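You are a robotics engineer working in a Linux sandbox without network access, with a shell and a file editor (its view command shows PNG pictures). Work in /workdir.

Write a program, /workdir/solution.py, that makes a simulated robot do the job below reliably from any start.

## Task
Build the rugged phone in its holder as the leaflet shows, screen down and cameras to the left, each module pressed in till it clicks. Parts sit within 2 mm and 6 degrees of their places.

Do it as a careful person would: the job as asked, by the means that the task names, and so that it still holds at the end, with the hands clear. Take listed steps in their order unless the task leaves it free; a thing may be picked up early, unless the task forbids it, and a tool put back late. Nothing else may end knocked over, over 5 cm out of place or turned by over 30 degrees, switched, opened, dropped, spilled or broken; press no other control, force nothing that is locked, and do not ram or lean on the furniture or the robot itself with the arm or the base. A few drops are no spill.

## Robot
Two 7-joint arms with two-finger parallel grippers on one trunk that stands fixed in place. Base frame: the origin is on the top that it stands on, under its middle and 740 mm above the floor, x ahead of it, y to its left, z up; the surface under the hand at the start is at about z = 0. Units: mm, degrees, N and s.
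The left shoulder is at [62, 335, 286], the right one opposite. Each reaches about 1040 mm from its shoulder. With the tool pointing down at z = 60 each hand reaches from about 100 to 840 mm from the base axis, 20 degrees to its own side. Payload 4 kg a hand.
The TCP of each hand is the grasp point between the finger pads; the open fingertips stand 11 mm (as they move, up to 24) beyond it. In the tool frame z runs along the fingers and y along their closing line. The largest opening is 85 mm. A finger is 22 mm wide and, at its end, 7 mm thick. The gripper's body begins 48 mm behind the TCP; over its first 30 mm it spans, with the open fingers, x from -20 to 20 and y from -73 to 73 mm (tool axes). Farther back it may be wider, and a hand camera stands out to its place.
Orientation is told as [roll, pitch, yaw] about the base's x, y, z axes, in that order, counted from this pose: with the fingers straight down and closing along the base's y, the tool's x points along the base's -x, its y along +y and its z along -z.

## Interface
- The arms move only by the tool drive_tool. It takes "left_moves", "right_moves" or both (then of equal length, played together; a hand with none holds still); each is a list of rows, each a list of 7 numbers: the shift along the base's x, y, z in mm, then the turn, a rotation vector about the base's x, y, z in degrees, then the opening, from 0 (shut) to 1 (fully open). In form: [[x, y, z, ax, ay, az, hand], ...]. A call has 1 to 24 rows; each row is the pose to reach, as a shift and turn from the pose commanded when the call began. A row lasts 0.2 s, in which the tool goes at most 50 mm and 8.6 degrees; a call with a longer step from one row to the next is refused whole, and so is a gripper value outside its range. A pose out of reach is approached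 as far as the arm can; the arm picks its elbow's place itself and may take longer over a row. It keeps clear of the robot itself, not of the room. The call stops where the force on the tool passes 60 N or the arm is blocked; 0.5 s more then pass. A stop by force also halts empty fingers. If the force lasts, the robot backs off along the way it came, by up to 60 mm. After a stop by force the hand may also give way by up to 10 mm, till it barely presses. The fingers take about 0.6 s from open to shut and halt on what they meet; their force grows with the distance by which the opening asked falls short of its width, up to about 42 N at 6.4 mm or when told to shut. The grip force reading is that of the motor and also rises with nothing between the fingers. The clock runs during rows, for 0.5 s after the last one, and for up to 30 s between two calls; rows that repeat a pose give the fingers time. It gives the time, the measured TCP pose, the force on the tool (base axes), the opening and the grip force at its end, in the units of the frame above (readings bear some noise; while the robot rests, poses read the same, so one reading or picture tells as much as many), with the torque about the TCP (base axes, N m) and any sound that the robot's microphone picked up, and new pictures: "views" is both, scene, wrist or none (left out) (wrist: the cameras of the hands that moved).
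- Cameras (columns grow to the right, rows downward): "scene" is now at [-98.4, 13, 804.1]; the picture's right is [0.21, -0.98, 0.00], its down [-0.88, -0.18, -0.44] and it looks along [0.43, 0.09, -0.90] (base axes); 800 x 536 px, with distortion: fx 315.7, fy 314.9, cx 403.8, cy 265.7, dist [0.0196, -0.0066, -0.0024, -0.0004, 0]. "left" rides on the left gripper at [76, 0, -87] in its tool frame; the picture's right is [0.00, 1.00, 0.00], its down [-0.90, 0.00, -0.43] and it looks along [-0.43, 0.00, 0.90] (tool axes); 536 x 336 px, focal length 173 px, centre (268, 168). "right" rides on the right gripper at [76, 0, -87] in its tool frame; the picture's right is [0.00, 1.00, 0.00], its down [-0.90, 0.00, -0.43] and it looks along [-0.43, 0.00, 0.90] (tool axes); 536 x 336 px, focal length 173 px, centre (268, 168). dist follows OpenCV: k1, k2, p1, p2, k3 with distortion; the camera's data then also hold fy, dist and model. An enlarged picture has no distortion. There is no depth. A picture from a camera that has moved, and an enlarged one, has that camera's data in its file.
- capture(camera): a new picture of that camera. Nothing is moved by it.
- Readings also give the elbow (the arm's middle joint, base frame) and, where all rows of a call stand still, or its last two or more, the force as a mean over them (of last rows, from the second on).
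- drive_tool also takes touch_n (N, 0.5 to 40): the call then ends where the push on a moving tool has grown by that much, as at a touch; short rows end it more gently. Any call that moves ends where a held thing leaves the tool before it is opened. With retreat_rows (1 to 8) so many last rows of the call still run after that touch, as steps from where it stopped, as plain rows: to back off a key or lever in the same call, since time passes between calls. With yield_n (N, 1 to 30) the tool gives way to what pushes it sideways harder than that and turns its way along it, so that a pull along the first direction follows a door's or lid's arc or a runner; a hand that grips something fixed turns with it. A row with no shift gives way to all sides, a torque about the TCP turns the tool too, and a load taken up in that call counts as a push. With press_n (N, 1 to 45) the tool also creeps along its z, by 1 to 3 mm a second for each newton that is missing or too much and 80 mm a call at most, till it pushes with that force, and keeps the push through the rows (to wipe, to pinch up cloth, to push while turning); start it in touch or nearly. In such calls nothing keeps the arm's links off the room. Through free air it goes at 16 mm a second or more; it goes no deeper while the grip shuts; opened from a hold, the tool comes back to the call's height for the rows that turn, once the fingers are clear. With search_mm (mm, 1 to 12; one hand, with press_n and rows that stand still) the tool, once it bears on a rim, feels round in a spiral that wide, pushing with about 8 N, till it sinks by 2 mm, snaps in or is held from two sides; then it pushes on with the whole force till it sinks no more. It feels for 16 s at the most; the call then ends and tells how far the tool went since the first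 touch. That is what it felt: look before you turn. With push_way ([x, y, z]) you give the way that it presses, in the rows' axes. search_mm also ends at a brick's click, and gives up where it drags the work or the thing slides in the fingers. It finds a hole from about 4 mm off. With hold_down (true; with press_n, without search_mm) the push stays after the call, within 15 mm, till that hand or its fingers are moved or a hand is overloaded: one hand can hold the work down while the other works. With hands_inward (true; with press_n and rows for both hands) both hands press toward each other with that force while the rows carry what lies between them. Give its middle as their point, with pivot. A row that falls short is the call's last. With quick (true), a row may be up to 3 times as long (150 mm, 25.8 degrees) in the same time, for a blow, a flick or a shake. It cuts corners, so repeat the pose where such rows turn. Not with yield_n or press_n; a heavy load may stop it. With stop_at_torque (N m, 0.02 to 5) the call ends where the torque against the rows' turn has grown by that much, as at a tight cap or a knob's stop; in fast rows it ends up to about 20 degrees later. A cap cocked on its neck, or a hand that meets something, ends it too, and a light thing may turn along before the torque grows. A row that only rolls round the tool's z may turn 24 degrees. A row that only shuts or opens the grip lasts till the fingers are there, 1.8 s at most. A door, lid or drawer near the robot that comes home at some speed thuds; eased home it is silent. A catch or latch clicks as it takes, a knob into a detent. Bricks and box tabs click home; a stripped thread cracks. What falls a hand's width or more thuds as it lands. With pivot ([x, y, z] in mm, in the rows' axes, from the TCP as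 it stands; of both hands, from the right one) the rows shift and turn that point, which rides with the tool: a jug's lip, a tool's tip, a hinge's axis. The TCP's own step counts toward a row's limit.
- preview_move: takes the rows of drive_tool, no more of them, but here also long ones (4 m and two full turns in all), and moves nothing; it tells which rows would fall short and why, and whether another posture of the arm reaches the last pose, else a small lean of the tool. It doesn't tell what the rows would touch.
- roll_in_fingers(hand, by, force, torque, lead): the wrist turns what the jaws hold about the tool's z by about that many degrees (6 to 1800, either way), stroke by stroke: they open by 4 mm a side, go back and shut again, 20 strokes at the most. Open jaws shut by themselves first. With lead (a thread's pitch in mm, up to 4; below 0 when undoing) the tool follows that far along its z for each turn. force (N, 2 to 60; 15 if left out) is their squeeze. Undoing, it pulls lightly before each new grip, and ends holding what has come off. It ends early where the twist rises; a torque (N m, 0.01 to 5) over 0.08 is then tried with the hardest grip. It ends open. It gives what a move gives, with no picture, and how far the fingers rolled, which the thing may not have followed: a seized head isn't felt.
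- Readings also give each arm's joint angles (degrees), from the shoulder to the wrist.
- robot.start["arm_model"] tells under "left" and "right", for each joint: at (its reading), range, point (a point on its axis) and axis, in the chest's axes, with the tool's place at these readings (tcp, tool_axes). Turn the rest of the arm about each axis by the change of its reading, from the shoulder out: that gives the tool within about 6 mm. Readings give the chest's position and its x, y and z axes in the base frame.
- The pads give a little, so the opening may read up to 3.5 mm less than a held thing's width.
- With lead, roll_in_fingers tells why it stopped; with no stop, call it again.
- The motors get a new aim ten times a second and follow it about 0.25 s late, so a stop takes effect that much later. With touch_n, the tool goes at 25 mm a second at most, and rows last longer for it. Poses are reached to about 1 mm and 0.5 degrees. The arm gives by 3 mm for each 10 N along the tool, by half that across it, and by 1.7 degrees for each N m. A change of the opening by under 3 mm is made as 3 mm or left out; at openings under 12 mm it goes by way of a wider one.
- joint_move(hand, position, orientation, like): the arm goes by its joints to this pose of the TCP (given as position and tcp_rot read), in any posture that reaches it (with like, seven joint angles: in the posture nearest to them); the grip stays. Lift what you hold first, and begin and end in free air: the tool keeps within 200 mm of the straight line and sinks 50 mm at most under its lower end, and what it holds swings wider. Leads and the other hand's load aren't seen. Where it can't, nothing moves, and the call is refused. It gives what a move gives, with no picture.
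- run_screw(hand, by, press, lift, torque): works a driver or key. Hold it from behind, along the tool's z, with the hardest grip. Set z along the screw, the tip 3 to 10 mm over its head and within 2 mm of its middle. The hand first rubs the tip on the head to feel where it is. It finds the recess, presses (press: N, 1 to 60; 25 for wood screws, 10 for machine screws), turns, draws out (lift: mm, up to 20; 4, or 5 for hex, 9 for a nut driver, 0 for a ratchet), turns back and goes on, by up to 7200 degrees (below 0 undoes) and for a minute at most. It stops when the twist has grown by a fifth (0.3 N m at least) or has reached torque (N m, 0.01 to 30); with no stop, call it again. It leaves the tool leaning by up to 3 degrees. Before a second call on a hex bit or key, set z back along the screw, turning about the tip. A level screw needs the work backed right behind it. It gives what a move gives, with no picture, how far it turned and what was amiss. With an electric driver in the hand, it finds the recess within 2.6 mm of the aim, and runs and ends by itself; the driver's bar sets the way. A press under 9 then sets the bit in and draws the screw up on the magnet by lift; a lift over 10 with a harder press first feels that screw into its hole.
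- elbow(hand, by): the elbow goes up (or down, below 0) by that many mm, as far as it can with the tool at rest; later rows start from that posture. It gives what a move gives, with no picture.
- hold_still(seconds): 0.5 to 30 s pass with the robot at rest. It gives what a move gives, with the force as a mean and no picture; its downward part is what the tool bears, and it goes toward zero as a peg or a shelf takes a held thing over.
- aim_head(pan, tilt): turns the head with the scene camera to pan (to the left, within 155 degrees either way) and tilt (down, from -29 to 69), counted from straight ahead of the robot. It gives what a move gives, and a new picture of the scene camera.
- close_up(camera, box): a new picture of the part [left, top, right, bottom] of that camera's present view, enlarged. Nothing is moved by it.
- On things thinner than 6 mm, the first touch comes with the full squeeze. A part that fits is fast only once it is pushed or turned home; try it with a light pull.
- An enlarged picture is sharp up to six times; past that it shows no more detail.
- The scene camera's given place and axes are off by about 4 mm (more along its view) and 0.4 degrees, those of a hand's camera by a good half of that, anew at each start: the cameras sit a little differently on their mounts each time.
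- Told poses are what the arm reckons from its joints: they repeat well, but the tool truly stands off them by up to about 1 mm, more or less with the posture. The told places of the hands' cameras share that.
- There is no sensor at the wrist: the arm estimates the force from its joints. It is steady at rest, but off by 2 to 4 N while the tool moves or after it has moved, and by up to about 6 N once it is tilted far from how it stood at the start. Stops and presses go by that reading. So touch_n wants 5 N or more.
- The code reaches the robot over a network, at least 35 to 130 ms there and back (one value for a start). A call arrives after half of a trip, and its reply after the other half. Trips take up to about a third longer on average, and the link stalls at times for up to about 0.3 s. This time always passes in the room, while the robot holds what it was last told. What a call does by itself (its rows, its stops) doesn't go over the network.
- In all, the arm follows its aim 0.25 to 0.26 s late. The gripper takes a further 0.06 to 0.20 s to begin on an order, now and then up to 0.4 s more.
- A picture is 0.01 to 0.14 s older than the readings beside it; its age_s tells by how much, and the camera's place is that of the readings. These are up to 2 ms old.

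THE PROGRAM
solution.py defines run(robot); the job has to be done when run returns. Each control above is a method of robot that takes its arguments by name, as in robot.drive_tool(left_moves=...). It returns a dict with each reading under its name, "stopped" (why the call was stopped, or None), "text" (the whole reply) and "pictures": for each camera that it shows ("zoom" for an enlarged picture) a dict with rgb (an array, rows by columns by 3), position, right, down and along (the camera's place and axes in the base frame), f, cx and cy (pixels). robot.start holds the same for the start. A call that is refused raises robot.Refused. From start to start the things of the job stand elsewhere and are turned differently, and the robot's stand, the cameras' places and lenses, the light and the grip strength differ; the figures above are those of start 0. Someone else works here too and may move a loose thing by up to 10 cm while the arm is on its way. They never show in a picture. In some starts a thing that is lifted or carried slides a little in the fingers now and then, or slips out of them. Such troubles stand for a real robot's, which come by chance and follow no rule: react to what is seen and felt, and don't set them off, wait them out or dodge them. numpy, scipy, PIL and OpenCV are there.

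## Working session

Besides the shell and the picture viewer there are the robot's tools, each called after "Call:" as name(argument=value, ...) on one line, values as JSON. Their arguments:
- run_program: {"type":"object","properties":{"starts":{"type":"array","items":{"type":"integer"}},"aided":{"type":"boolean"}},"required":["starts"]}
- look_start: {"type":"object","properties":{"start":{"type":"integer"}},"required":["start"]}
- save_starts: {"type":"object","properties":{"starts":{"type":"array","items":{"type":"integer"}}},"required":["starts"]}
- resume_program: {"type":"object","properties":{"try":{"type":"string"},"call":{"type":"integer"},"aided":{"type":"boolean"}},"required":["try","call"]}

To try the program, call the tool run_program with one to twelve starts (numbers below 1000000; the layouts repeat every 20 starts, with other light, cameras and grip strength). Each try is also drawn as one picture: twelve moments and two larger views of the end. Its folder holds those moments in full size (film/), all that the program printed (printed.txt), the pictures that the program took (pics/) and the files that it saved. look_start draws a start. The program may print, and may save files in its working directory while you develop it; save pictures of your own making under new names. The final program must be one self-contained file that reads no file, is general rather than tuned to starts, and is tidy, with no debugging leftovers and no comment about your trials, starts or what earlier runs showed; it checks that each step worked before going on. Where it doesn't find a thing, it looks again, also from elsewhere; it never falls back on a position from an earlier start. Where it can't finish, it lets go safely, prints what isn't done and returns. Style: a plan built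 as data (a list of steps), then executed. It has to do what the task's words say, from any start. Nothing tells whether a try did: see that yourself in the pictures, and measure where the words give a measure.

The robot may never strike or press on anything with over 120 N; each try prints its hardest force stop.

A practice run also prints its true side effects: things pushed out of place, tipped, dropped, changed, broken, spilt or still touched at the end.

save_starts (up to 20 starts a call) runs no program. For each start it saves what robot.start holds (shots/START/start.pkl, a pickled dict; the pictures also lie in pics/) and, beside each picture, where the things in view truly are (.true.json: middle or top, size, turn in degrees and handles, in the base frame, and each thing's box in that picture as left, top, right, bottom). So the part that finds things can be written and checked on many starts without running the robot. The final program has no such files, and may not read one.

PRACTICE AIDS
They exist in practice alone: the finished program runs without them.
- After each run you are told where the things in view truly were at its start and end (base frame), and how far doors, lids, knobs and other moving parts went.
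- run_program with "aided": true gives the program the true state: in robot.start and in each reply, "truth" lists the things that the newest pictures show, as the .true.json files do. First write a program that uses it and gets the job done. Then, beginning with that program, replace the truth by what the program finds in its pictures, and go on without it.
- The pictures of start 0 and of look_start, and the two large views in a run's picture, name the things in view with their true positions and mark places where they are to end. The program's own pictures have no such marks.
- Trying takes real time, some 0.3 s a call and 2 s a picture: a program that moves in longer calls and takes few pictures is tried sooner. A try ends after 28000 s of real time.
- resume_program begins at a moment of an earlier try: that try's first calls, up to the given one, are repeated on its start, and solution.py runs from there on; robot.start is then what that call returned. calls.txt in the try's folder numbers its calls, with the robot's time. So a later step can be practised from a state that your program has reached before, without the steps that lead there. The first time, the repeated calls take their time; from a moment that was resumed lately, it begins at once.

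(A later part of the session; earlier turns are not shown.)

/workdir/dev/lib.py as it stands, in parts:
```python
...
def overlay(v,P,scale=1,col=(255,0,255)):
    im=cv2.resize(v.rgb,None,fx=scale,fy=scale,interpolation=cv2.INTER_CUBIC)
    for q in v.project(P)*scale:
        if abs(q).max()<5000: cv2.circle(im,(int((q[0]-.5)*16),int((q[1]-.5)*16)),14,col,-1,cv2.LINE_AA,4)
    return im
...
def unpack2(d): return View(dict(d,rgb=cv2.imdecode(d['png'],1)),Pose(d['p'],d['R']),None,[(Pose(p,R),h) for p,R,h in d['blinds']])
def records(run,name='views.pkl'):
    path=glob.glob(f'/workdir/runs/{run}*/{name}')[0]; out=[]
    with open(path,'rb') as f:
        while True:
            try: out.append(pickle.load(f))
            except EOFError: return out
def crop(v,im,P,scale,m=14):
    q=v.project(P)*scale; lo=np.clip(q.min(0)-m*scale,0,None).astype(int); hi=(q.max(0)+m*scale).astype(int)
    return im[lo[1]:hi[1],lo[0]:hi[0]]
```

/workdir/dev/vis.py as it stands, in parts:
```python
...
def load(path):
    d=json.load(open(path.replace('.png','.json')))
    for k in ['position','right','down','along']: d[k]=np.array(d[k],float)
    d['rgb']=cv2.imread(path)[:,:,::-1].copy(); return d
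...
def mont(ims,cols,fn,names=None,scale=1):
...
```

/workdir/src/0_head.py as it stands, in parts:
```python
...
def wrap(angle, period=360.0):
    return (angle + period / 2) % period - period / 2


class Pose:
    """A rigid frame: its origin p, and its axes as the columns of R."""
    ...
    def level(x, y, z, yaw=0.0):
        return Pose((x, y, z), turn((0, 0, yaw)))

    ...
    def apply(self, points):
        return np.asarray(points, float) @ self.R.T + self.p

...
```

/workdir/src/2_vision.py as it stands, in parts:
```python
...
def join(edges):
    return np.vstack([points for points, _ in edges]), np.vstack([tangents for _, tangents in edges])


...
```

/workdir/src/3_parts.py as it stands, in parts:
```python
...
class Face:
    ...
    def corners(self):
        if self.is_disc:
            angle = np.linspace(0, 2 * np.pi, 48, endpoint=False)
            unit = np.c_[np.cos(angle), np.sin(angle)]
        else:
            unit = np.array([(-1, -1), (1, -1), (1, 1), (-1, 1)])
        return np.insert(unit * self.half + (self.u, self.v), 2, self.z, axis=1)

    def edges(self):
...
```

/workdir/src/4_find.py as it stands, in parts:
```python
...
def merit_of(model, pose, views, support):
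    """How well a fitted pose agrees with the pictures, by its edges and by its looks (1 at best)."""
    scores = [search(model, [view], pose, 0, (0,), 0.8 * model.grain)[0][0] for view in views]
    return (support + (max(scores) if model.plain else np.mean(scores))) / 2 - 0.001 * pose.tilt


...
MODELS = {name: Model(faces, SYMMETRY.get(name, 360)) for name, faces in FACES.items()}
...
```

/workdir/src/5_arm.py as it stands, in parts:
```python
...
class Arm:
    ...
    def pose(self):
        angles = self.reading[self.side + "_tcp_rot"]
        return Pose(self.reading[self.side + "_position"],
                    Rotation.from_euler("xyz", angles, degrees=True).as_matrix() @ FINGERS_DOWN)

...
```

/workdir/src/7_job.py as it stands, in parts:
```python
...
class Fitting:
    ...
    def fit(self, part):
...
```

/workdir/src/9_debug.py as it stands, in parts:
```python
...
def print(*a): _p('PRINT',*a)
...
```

View /workdir/pics/a.png

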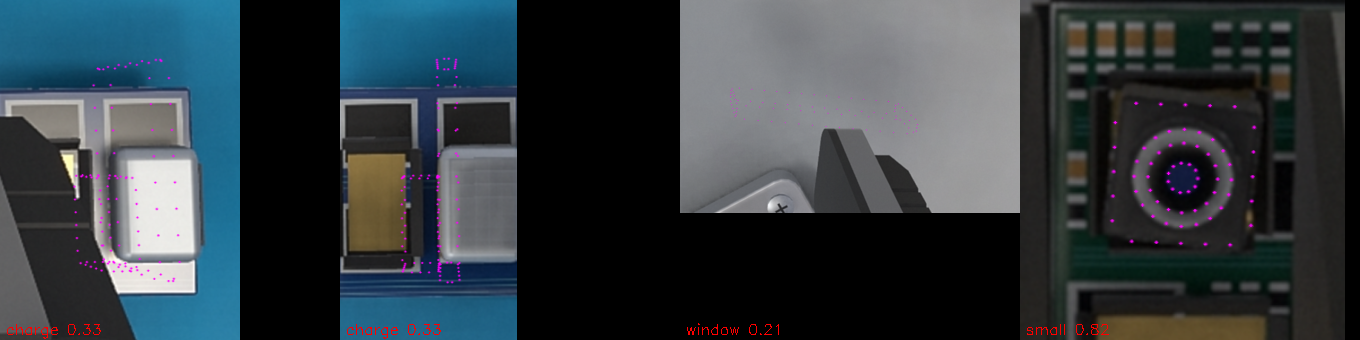

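```bash
cd /workdir/dev && python - <<'E'
from lib import *
out=[]
for d in sorted(glob.glob('/workdir/runs/03[578]*/views.pkl')):
    run=d.split('/')[-2]
    try: out+=[dict(r,run=run) for r in records(run) if r['tag']=='seated']
    except Exception as e: print(run,e)
pickle.dump(out,open('/tmp/seated.pkl','wb')); print(len(out),sorted({r['run'][-2:] for r in out}))
E
cat > y1.py <<'E'
from lib import *
R=pickle.load(open('/tmp/seated.pkl','rb')); ims=[];names=[]
for r in R:
    m=MODELS[r['part']]
    if m.symmetry==1 or m.size>25: continue
    v=unpack2(r['views'][0]); pose=Pose(r['p'],r['R']); res=[]
    for y in (0,-6,6,-13,13,-21,21):
        p,s=fit(m,pose@Pose.level(0,0,0,y),[v],(1,1,0.4,2,2,4))
        res.append((merit_of(m,p,[v],s),s,wrap(p.yaw-pose.yaw),p))
    b=max(res,key=lambda x:x[0])
    if abs(b[2])>1.2 or (r['part']=='small' and r['run'][-2:] in('52','45')):
        print(r['run'][-2:],r['part'],'%.1f'%pose.yaw,' '.join('%.1f:%.2f/%.2f'%(x[2],x[0],x[1]) for x in res))
        for p in (pose,b[3]):
            im=crop(v,overlay(v,p.apply(m.edges[0]),3),m.corners(pose),3,14); im=np.clip((im/255.)**.6*300,0,255).astype(np.uint8); s=240/max(im.shape[:2]); ims.append(cv2.resize(im,None,fx=s,fy=s,interpolation=cv2.INTER_AREA)); names.append(r['run'][-2:])
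mont(ims[:18],6,'../pics/a.png',names)
E
python y1.py
```

```text
348 ['40', '41', '46', '47', '48', '49', '52', '53', '54', '55', '56', '57', '58', '59', '60', '61', '62', '63']
47 antenna -89.5 0.1:0.73/0.83 -0.7:0.70/0.77 0.7:0.74/0.87 -1.8:0.73/0.83 1.3:0.75/0.88 -15.6:0.33/0.25 19.5:0.33/0.35
46 antenna -90.4 -0.1:0.72/0.85 -0.6:0.74/0.88 0.4:0.74/0.88 -1.3:0.75/0.90 1.5:0.70/0.81 -19.1:0.33/0.35 15.1:0.38/0.37
46 small -89.6 0.0:0.84/0.84 -4.2:0.85/0.87 3.8:0.87/0.90 -4.8:0.84/0.85 4.1:0.87/0.90 -20.1:0.79/0.79 24.8:0.79/0.81
48 antenna -89.7 0.2:0.67/0.75 -1.7:0.69/0.77 0.8:0.67/0.75 -1.8:0.67/0.75 1.1:0.66/0.73 -16.4:0.34/0.31 19.4:0.30/0.31
52 antenna -89.5 0.1:0.77/0.81 -0.1:0.77/0.81 0.5:0.77/0.81 -0.7:0.77/0.81 1.4:0.78/0.83 -19.0:0.31/0.23 17.6:0.34/0.29
52 small -91.6 -0.8:0.83/0.84 -5.8:0.84/0.84 4.3:0.80/0.79 -9.4:0.82/0.81 14.0:0.79/0.79 -22.1:0.78/0.78 24.3:0.80/0.84
54 small -90.5 -0.1:0.85/0.87 -1.3:0.84/0.85 2.2:0.84/0.84 -6.1:0.83/0.84 6.8:0.86/0.88 -22.4:0.77/0.78 25.2:0.77/0.78
57 small -88.5 0.8:0.85/0.87 -2.1:0.85/0.87 3.4:0.86/0.90 -9.1:0.80/0.79 5.1:0.85/0.88 -22.7:0.79/0.81 26.4:0.78/0.81
58 small -89.7 1.7:0.82/0.87 -1.4:0.83/0.87 2.4:0.81/0.84 -5.6:0.78/0.79 3.5:0.82/0.87 -22.6:0.75/0.79 20.7:0.75/0.81
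59 small -89.0 -0.2:0.87/0.90 -3.2:0.88/0.93 2.3:0.88/0.93 -8.8:0.81/0.81 3.0:0.89/0.94 -24.5:0.76/0.75 21.6:0.77/0.79
62 small -90.6 -0.1:0.84/0.84 -3.2:0.85/0.87 3.1:0.86/0.88 -4.1:0.84/0.85 7.1:0.85/0.88 -23.3:0.78/0.78 20.4:0.80/0.82
```

View /workdir/pics/a.png

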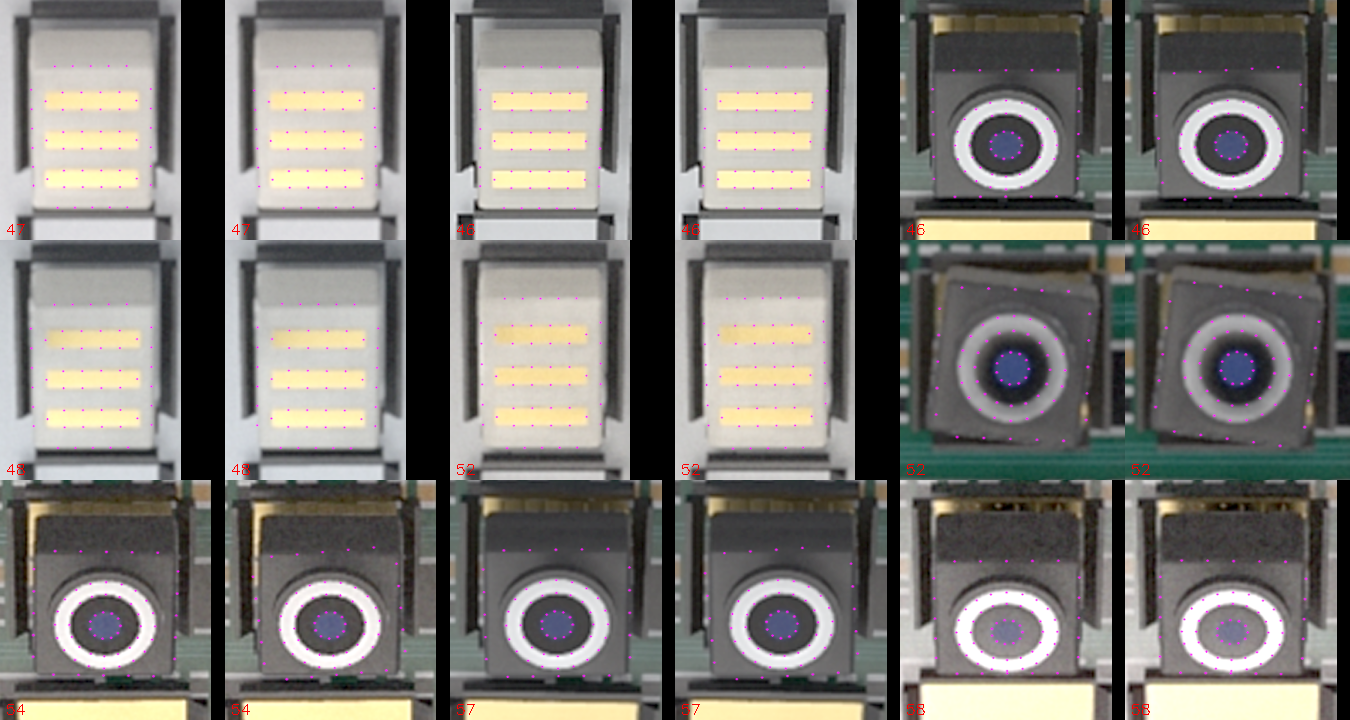

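```bash
cd /workdir && wc -l src/* && cat src/0_head.py src/2_vision.py
```

```text
   89 src/0_head.py
  175 src/2_vision.py
  158 src/3_parts.py
  344 src/4_find.py
  243 src/5_arm.py
  108 src/6_plan.py
  716 src/7_job.py
  100 src/9_debug.py
 1933 total
"""Builds the rugged phone in its holder, part by part, in the order of the leaflet.

Every part is found in pictures, gripped near the fingertips, set on its seat, looked at and then
pressed with the shut fingertips till it clicks. Lengths are in mm, angles in degrees. A part's own
frame has u along the phone (cameras at -u), v across it and z up from the part's foot.
"""
from contextlib import contextmanager, suppress
from dataclasses import dataclass, replace
from functools import cached_property, lru_cache
from itertools import product

import cv2
import numpy as np
from scipy.optimize import least_squares
from scipy.sparse import coo_matrix
from scipy.sparse.csgraph import dijkstra
from scipy.spatial.transform import Rotation


class Trouble(Exception):
    """Something that did not work out; the step may be tried again."""


# ---------------------------------------------------------------- geometry

SIGNS = (-1, 1)


def turn(vector):
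    """The rotation matrix of a rotation vector."""
    return Rotation.from_rotvec(vector, degrees=True).as_matrix()


def turn_vector(matrix):
    return Rotation.from_matrix(matrix).as_rotvec(degrees=True)


def angle_between(a, b):
    return np.degrees(np.arctan2(np.linalg.norm(np.cross(a, b)), np.dot(a, b)))


def wrap(angle, period=360.0):
    return (angle + period / 2) % period - period / 2


class Pose:
    """A rigid frame: its origin p, and its axes as the columns of R."""

    def __init__(self, p=(0, 0, 0), R=np.eye(3)):
        self.p, self.R = np.array(p, float), np.array(R, float)

    @staticmethod
    def level(x, y, z, yaw=0.0):
        return Pose((x, y, z), turn((0, 0, yaw)))

    def __matmul__(self, other):
        return Pose(self.apply(other.p), self.R @ other.R)

    def apply(self, points):
        return np.asarray(points, float) @ self.R.T + self.p

    def inverse(self):
        return Pose(-self.p @ self.R, self.R.T)

    def shifted(self, by):
        return Pose(self.p + by, self.R)

    def nudged(self, by):
        """This frame after a shift and a turn (six numbers) in its own axes."""
        return self @ Pose(by[:3], turn(by[3:6]))

    def turned_about(self, point, vector):
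        """This frame after a turn about a point, both in the axes that it is given in."""
        return Pose(point, turn(vector)) @ self.shifted(np.negative(point))

    @property
    def yaw(self):
        return np.degrees(np.arctan2(self.R[1, 0], self.R[0, 0]))

    @property
    def tilt(self):
        return np.degrees(np.arccos(np.clip(self.R[2, 2], -1, 1)))


def mean_pose(poses):
    return Pose(np.mean([pose.p for pose in poses], axis=0),
                Rotation.from_matrix([pose.R for pose in poses]).mean().as_matrix())


# ---------------------------------------------------------------- pictures

class View:
    """An enlarged picture with the pose of its camera (axes: right, down, along)."""

    def __init__(self, picture, camera, tool=None, blinds=()):
        self.rgb = np.asarray(picture["rgb"], np.uint8)
        self.f = picture["f"]
        self.centre = np.array([picture["cx"], picture["cy"]])
        self.size = np.array(self.rgb.shape[1::-1])
        self.camera, self.tool = camera, tool
        self.blinds = list(blinds)

    @lru_cache(maxsize=24)
    def blurred(self, width):
        return cv2.GaussianBlur(self.rgb.astype(np.float32), (0, 0), max(width, 0.1))

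    def project(self, points):
        local = (points - self.camera.p) @ self.camera.R
        return self.centre + self.f * local[..., :2] / np.maximum(local[..., 2:], 1.0)

    def contains(self, pixels, margin=0):
        return np.all((pixels > margin) & (pixels < self.size - margin), axis=-1)

    def sample(self, pixels):
        at = (pixels - 0.5).astype(np.float32)
        return cv2.remap(self.blurred(0.9), at[..., 0], at[..., 1], cv2.INTER_LINEAR,
                         borderMode=cv2.BORDER_REPLICATE)

    def pixels_per_mm(self, point):
        return self.f / ((point - self.camera.p) @ self.camera.R[:, 2])

    def shows(self, points, solids=()):
        """Which points lie in the picture with no finger and none of the solids before them."""
        free = self.contains(self.project(points), 4)
        for pose, half in [*self.blinds, *solids]:
            local = pose.inverse()
            start = local.apply(self.camera.p)
            ray = local.apply(points) - start
            ray[np.abs(ray) < 1e-9] = 1e-9
            a, b = (-half - start) / ray, (half - start) / ray
            enter, leave = np.minimum(a, b).max(1), np.maximum(a, b).min(1)
            free &= ~((enter < leave) & (enter < 0.998) & (leave > 0))
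        return free

    def trace(self, points, tangents):
        """Where edge points come to lie in the picture, and the directions along and across them."""
        pixels = self.project(points)
        along = self.project(points + 0.1 * tangents) - pixels
        along /= np.maximum(np.linalg.norm(along, axis=1, keepdims=True), 1e-9)
        return pixels, along, along[:, ::-1] * [1, -1]

    def find_edges(self, points, tangents, reach):
        """The nearest strong edge across each point: its pixel, its normal and whether there is one."""
        pixels, along, across = self.trace(points, tangents)
        steps = np.arange(-np.ceil(reach) - 1.5, np.ceil(reach) + 1.6, 0.5)
        line = pixels[:, None] + across[:, None] * steps[:, None]
        profile = np.mean([self.sample(line + along[:, None] * k) for k in (-2, 0, 2)], axis=0)
        slope = np.linalg.norm(profile[:, 2:] - profile[:, :-2], axis=2)
        before, middle, after, steps = slope[:, :-2], slope[:, 1:-1], slope[:, 2:], steps[2:-2]
        peaks = middle * (middle >= before) * (middle >= after) * np.exp(-(steps / reach) ** 2)
        best = (np.arange(len(points)), peaks.argmax(1))
        a, b, c = before[best], middle[best], after[best]
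        offset = steps[best[1]] + 0.25 * np.clip((a - c) / np.minimum(a - 2 * b + c, -1e-6), -1, 1)
        return pixels + across * offset[:, None], across, (peaks[best] > 0) & (b > EDGE_SLOPE)

    def edge_votes(self, points, tangents, shifts):
        """For each shift of the edge points, how many of them lie on edges of the picture."""
        across = self.trace(points, tangents)[2]
        pixels = self.project(points + shifts[:, None])
        slope = np.linalg.norm(self.sample(pixels + across) - self.sample(pixels - across), axis=2)
        return np.tanh(slope / (6 * EDGE_SLOPE)).sum(1)


EDGE_SLOPE = 3.5


def align(views, edges_at, spread, reaches):
    """Fits a model's edges to pictures.

    edges_at(x) gives points and tangents for each view; x starts at zero and is expected to stay
    within about `spread`. Returns x and the share of the points that lie on an edge.
    """
    x = np.zeros(len(spread))
    for reach in reaches:
        found = [view.find_edges(*edges, reach) for view, edges in zip(views, edges_at(x))]

        def gaps(x):
            return np.concatenate([((view.project(points) - pixels) * normals).sum(1)[good]
                                   for view, (points, _), (pixels, normals, good)
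                                   in zip(views, edges_at(x), found)])

        soft = max(0.5, reach / 4)

        def costs(x):
            gap = gaps(x)
            return np.r_[np.sign(gap) * np.sqrt(np.log1p((gap / soft) ** 2)) * EDGE_WEIGHT, x / spread]

        x = least_squares(costs, x, x_scale=spread, max_nfev=15).x
    return x, np.sum(np.abs(gaps(x)) < 1.0) / sum(len(good) for *_, good in found)


EDGE_WEIGHT = 0.7


def grid(steps, dimensions):
    """All points with these steps along each of the first axes, and zero along the others."""
    axes = np.meshgrid(*[steps] * dimensions, *[[0.0]] * (3 - dimensions))
    return np.column_stack([axis.ravel() for axis in axes])


def line_edge(start, end, count):
    start, end = np.array(start, float), np.array(end, float)
    points = start + (end - start) * ((np.arange(count) + 0.5) / count)[:, None]
    return points, np.tile((end - start) / np.linalg.norm(end - start), (count, 1))


def join(edges):
    return np.vstack([points for points, _ in edges]), np.vstack([tangents for _, tangents in edges])


def carried(pose, edges):
    return pose.apply(edges[0]), edges[1] @ pose.R.T


# ---------------------------------------------------------------- fingers

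PAD_HALF_WIDTH, PAD_LENGTH, PAD_THICKNESS, PAD_FACING, PAD_CORNER = 10.95, 37.4, 6.57, 1.58, 4.9


def tip_reach(opening):
    """How far the fingertips stand beyond the TCP."""
    return np.sqrt(57.5 ** 2 - (opening / 2 - 5.5) ** 2) - 33.2


def pad_edges(opening):
    """The edges of the finger pads that the hand camera sees, in the tool frame."""
    x, tip, root = PAD_HALF_WIDTH, tip_reach(opening), tip_reach(opening) - PAD_LENGTH
    corner_x, corner_z = x - 0.17 * PAD_CORNER, tip - 0.45 * PAD_CORNER
    edges = []
    for side in (-1, 1):
        face, seam, back = (side * (opening / 2 + depth) for depth in (0, PAD_FACING, PAD_THICKNESS))
        edges += [line_edge((x, back, tip - 6), (x, back, tip - 10), 4),
                  line_edge((x, seam, tip - 6), (x, seam, root + 2), 12),
                  line_edge((-x, face, tip - 6), (-x, face, root + 5), 12),
                  line_edge((-5, face, tip), (5, face, tip), 6),
                  line_edge((x, seam + 0.6 * side, root), (x, back - 2 * side, root), 5),
                  line_edge((corner_x, face + 0.7 * side, corner_z), (corner_x, back - 0.7 * side, corner_z), 6)]
    return join(edges)


def finger_soles(closed, opened):
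    """Points on the undersides of the pads and of the links behind them, as they go between two openings."""
    x, y = np.array(list(product(np.linspace(-11.4, 11.4, 22), np.linspace(0, 7.2, 8)))).T
    return np.vstack([np.c_[x, side * (opening / 2 + out), np.full(len(x), tip_reach(opening) - back)]
                      for opening in np.linspace(closed, opened, 3) for side in SIGNS
                      for out, back in ((y, 0), (PAD_THICKNESS + 2 * y, 14))])


def calibrate_mount(views, openings):
    """The hand camera's pose in the tool frame, from pictures of the fingers at several openings."""
    told = views[0].camera
    shifts = grid(np.arange(-6, 6.1, 0.5), 3)
    votes = sum(view.edge_votes(*pad_edges(opening), shifts) for view, opening in zip(views, openings))
    rough = told.shifted(-shifts[votes.argmax()])

    def edges_at(x):
        seen = told @ rough.nudged(x).inverse()
        return [carried(seen, pad_edges(opening + slack)) for opening, slack in zip(openings, x[6:])]

    spread = np.r_[3, 3, 3, 0.4, 0.4, 0.4, np.full(len(views), 0.4)]
    x, support = align(views, edges_at, spread, (5, 3, 2, 2))
    return rough.nudged(x), support
```

```bash
cd /workdir && cat src/3_parts.py
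```

```text
# ---------------------------------------------------------------- what the parts look like

SILVER, GREY, DARK, BLACK = (170, 172, 182), (135, 135, 145), (58, 58, 64), (30, 30, 32)
WHITE, CREAM, GOLD, COPPER = (225, 225, 220), (210, 205, 180), (190, 155, 80), (195, 125, 70)
ORANGE, RED, LENS = (210, 120, 55), (165, 45, 42), (32, 36, 80)
OLIVE, GREEN, BLUE = (85, 108, 62), (55, 90, 72), (45, 65, 115)
BROWN, RUST, MAT = (90, 65, 25), (145, 70, 40), (25, 125, 175)
MAT_HEIGHT, STAND_HEIGHT, BED_HEIGHT = 5.0, 13.0, 20.0


@dataclass(frozen=True)
class Face:
    """A level rectangle or disc on a part. With a depth it is the top of a solid."""
    u: float
    v: float
    z: float
    length: float
    width: float
    colour: tuple = None
    depth: float = 0.0
    corner: float = 0.5
    sharp: bool = True

    @property
    def is_disc(self):
        return self.width == 0

    @property
    def half(self):
        return np.array([self.length, self.width or self.length]) / 2

    @cached_property
    def corners(self):
        if self.is_disc:
            angle = np.linspace(0, 2 * np.pi, 48, endpoint=False)
            unit = np.c_[np.cos(angle), np.sin(angle)]
        else:
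            unit = np.array([(-1, -1), (1, -1), (1, 1), (-1, 1)])
        return np.insert(unit * self.half + (self.u, self.v), 2, self.z, axis=1)

    def edges(self):
        middle = np.array([self.u, self.v, self.z])
        if self.is_disc:
            angle = np.linspace(0, 2 * np.pi, int(8 + 2 * self.length), endpoint=False)
            cos, sin = np.cos(angle), np.sin(angle)
            return middle + self.length / 2 * np.c_[cos, sin, 0 * cos], np.c_[-sin, cos, 0 * cos]
        edges = []
        for along, across in (np.eye(3)[:2], np.eye(3)[1::-1]):
            run, offset = self.half @ along[:2] - self.corner, self.half @ across[:2] * across
            if run > 0.1:
                edges += [line_edge(middle + side * offset - run * along, middle + side * offset + run * along,
                                    int(2.5 * np.sqrt(run)) + 1) for side in (-1, 1)]
        return join(edges)

    def wireframe(self):
        """All edges of the solid under the face."""
        uprights = [] if self.is_disc else [line_edge(corner, corner - (0, 0, self.depth), 5) for corner in self.corners]
        return join([self.edges(), replace(self, z=self.z - self.depth).edges(), *uprights])

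    def boxes(self):
        """Poses and half sizes of boxes that fill the solid under the face."""
        half = np.r_[self.half * (0.7 if self.is_disc else 1.0), self.depth / 2] - 0.15
        return [(Pose.level(self.u, self.v, self.z - self.depth / 2, yaw), half)
                for yaw in ((0, 30, 60) if self.is_disc else (0,))]


def disc(u, v, z, diameter, colour=None, **more):
    return Face(u, v, z, diameter, 0, colour, **more)


def stripes(count, pitch, z, length, width, colour):
    return [Face(0, (k - (count - 1) / 2) * pitch, z, length, width, colour) for k in range(count)]


def lens(v, z, ring, glass, pupil):
    return [disc(0, v, z, ring, SILVER), disc(0, v, z, glass, BLACK), disc(0, v, z, pupil, LENS)]


def camera_faces(size, height, colour):
    top = height + 1.25
    return [Face(0, 0, height - 0.1, size - 0.13, size - 0.13, colour, height),
            disc(0, 0, top, 0.82 * size, BLACK, sharp=False), *lens(0, top, 0.685 * size, 0.49 * size, 0.211 * size)]


def rim(u, v, z, length, width, colour=None):
    """The low wall round a seat. The seat's own face comes after it and hollows it out."""
    return Face(u, v, z + 1.4, length + 3.2, width and width + 3.2, colour, sharp=False)


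def pad(u, v, length, width, colour=GOLD, rim_colour=BLACK):
    """A seat on a circuit board: a flat pad inside a rim."""
    return [rim(u, v, 2, length, width, rim_colour), Face(u, v, 2.05, length + 0.12, width + 0.12, colour)]


def pocket(u, v, length, width):
    """A seat on the frame's floor."""
    return [rim(u, v, 4, length, width, BLACK), Face(u, v, 4.25, length + 0.3, width and width + 0.35, GREY)]


FACES = {
    "holder": [Face(0, 0, 8, 194, 100, SILVER, corner=8, sharp=False), Face(0, 0, 20, 135.7, 47.7, DARK, 12, 2),
               *[Face(80 * end, 0, 25, 7, 27, ORANGE, sharp=False) for end in SIGNS],
               *[Face(52 * end, 36 * side, 25, 12, 7, ORANGE, sharp=False) for end in SIGNS for side in SIGNS]],
    "frame": [Face(0, 0, 3.8, 151.8, 63.8, GREY, 3.8, 11), *pocket(-67.5, 17.5, 8, 11), *pocket(-67.5, 0, 8, 14),
              *pocket(-67.5, -18, 9, 0), *pocket(-35.5, 0, 48, 52), *pocket(18, 0, 52, 48),
              *pocket(58.5, 13, 21, 22), *pocket(58.5, -13, 21, 22),
              Face(-35.5, 0, 4.05, 30, 34, ORANGE), Face(18, 0, 4.05, 44, 40, DARK),
              Face(-73, 0, 6.4, 2, 8, sharp=False), Face(73, 0, 6.4, 2, 20, sharp=False),
              *[Face(u, 29 * side, 6.4, 16, 2, sharp=False) for u in (-47, 49) for side in SIGNS]],
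    "antenna": [Face(0, 0, 4.85, 7.9, 10.9, CREAM, 4.85, 1), *stripes(3, 3, 5.15, 6, 1.3, GOLD)],
    "earpiece": [Face(0, 0, 4.9, 7.95, 13.95, DARK, 4.9, 1), Face(0, 0, 5.05, 6, 11, SILVER),
                 *stripes(5, 1.8, 5.15, 4, 1, BLACK)],
    "motor": [disc(0, 0, 4.1, 9, SILVER, depth=4.45), disc(0, 0, 4.25, 6.9, DARK)],
    "board": [Face(0, 0, 1.85, 47.7, 51.8, GREEN, 1.85, 1), *pad(-15.5, 16, 9, 9), *pad(-15.5, 0, 11, 11),
              *pad(-15.5, -17, 13, 13), *pad(4, 17, 14.4, 12.2, BLACK, SILVER), *pad(4, -17, 14, 12, GOLD, SILVER),
              *pad(19, 12, 6, 10), *pad(19, -14, 6, 10), Face(4, 1, 6, 13.9, 13, SILVER, 4, 1)],
    "speaker": [Face(0, 0, 5.3, 20.6, 21.7, DARK, 5.3, 3), Face(0, 0, 6.1, 15, 17, SILVER, corner=2),
                *stripes(7, 1.857, 6.15, 10, 1, BLACK)],
    "charge": [Face(0, 0, 1.85, 20.7, 21.8, BLUE, 1.85, 1),
               *[Face(5.27 * end, 7, 2, 7.1, 5, DARK, sharp=False) for end in SIGNS],
               *[Face(5.27 * end, 9.78, 2, 8.4, 0.6, WHITE) for end in SIGNS],
               *[Face(u * end, 7.9, 2, 0.65, 3.6, WHITE) for u in (1.4, 9.15) for end in SIGNS],
               *pad(-5.5, -1, 6, 10), Face(5.5, -1, 5.5, 9, 11, SILVER, 3.5, sharp=False)],
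    "card": [Face(0, 0, 3.85, 13.9, 11.9, WHITE, 3.85, 1), Face(0, 0, 4.1, 9, 7, GOLD),
             *stripes(3, 2.33, 4.15, 9, 1.3, BROWN)],
    "shield": [Face(0, 0, 3.85, 13.9, 11.9, COPPER, 3.85, 1),
               *[disc(4 * end, 3 * side, 4.1, 1.15, BLACK) for end in SIGNS for side in SIGNS]],
    "small": camera_faces(9, 5, DARK),
    "medium": camera_faces(11, 5.5, GOLD),
    "large": camera_faces(13, 6, SILVER),
    "cell": [Face(0, 0, 5.7, 51.6, 47.7, DARK, 5.7, 2), Face(-22, -13.95, 6.05, 7.5, 10.6, GOLD),
             rim(6, -10, 6, 26, 22), Face(6, -10, 6.3, 26.4, 22.5), Face(-9, 18.7, 6, 28, 4.4, GREY, sharp=False),
             Face(0, 11.5, 6, 44, 4, (100, 100, 102), sharp=False)],
    "ribbon": [Face(0, 0, 5.65, 63.5, 9.1, ORANGE, 1), Face(0, 0, 7.7, 13.9, 9.1, ORANGE, 2),
               *[Face(34.75 * end, 0, 7, 6, 10, DARK, 7, sharp=False) for end in SIGNS],
               *[Face(34.7 * end, 0, 7.15, 5, 9, SILVER) for end in SIGNS]],
    "link": [Face(3, 0, 5.4, 12.1, 8.1, RED, 1), Face(-6, 0, 7, 6, 10, RED, 7, sharp=False),
             Face(-6, 0, 7.15, 5, 9, SILVER)],
    "coil": [Face(0, 0, 2.4, 25.9, 21.95, DARK, 2.4, 1), disc(0, 0, 3, 18.35, ORANGE), disc(0, 0, 3, 7.85, DARK)],
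    "cover": [Face(0, 0, 11.6, 151.4, 63.4, OLIVE, 11.6, 11), rim(-51, 0, 12, 18, 50), Face(-51, 0, 12.2, 18.4, 50.6),
              disc(-51, 16, 12.1, 7.55, DARK), disc(-51, 0, 12.1, 9.25, DARK), disc(-51, -17, 12.1, 10.9, DARK),
              rim(-24, 0, 12, 12, 0), disc(-24, 0, 12.1, 12.7), rim(28, 0, 12, 50, 18), Face(28, 0, 12.2, 50.4, 18.5)],
    "grip": [Face(0, 0, 3.85, 49.8, 17.9, ORANGE, 3.85, 4), *stripes(4, 2.5, 4.1, 36, 1.33, RUST)],
    "reader": [disc(0, 0, 4, 12, GOLD, depth=4), disc(0, 0, 4.1, 10, BLACK)],
    "window": [Face(0, 0, 3.8, 17.9, 49.8, DARK, 3.8, 4),
               *[face for v in (-16.45, 0, 16.45) for face in lens(v, 4.2, 10.8, 7.75, 3.3)]],
}

# The turn after which a part looks the same again; a round one has none of its own.
SYMMETRY = {"holder": 180, "antenna": 180, "earpiece": 180, "speaker": 180, "card": 180, "shield": 180,
            "ribbon": 180, "coil": 180, "grip": 180, "window": 180, "small": 90, "medium": 90, "large": 90,
            "motor": 1, "reader": 1}


def moved(faces, by):
    return [replace(face, u=face.u + by[0], v=face.v + by[1], z=face.z + by[2]) for face in faces]
```

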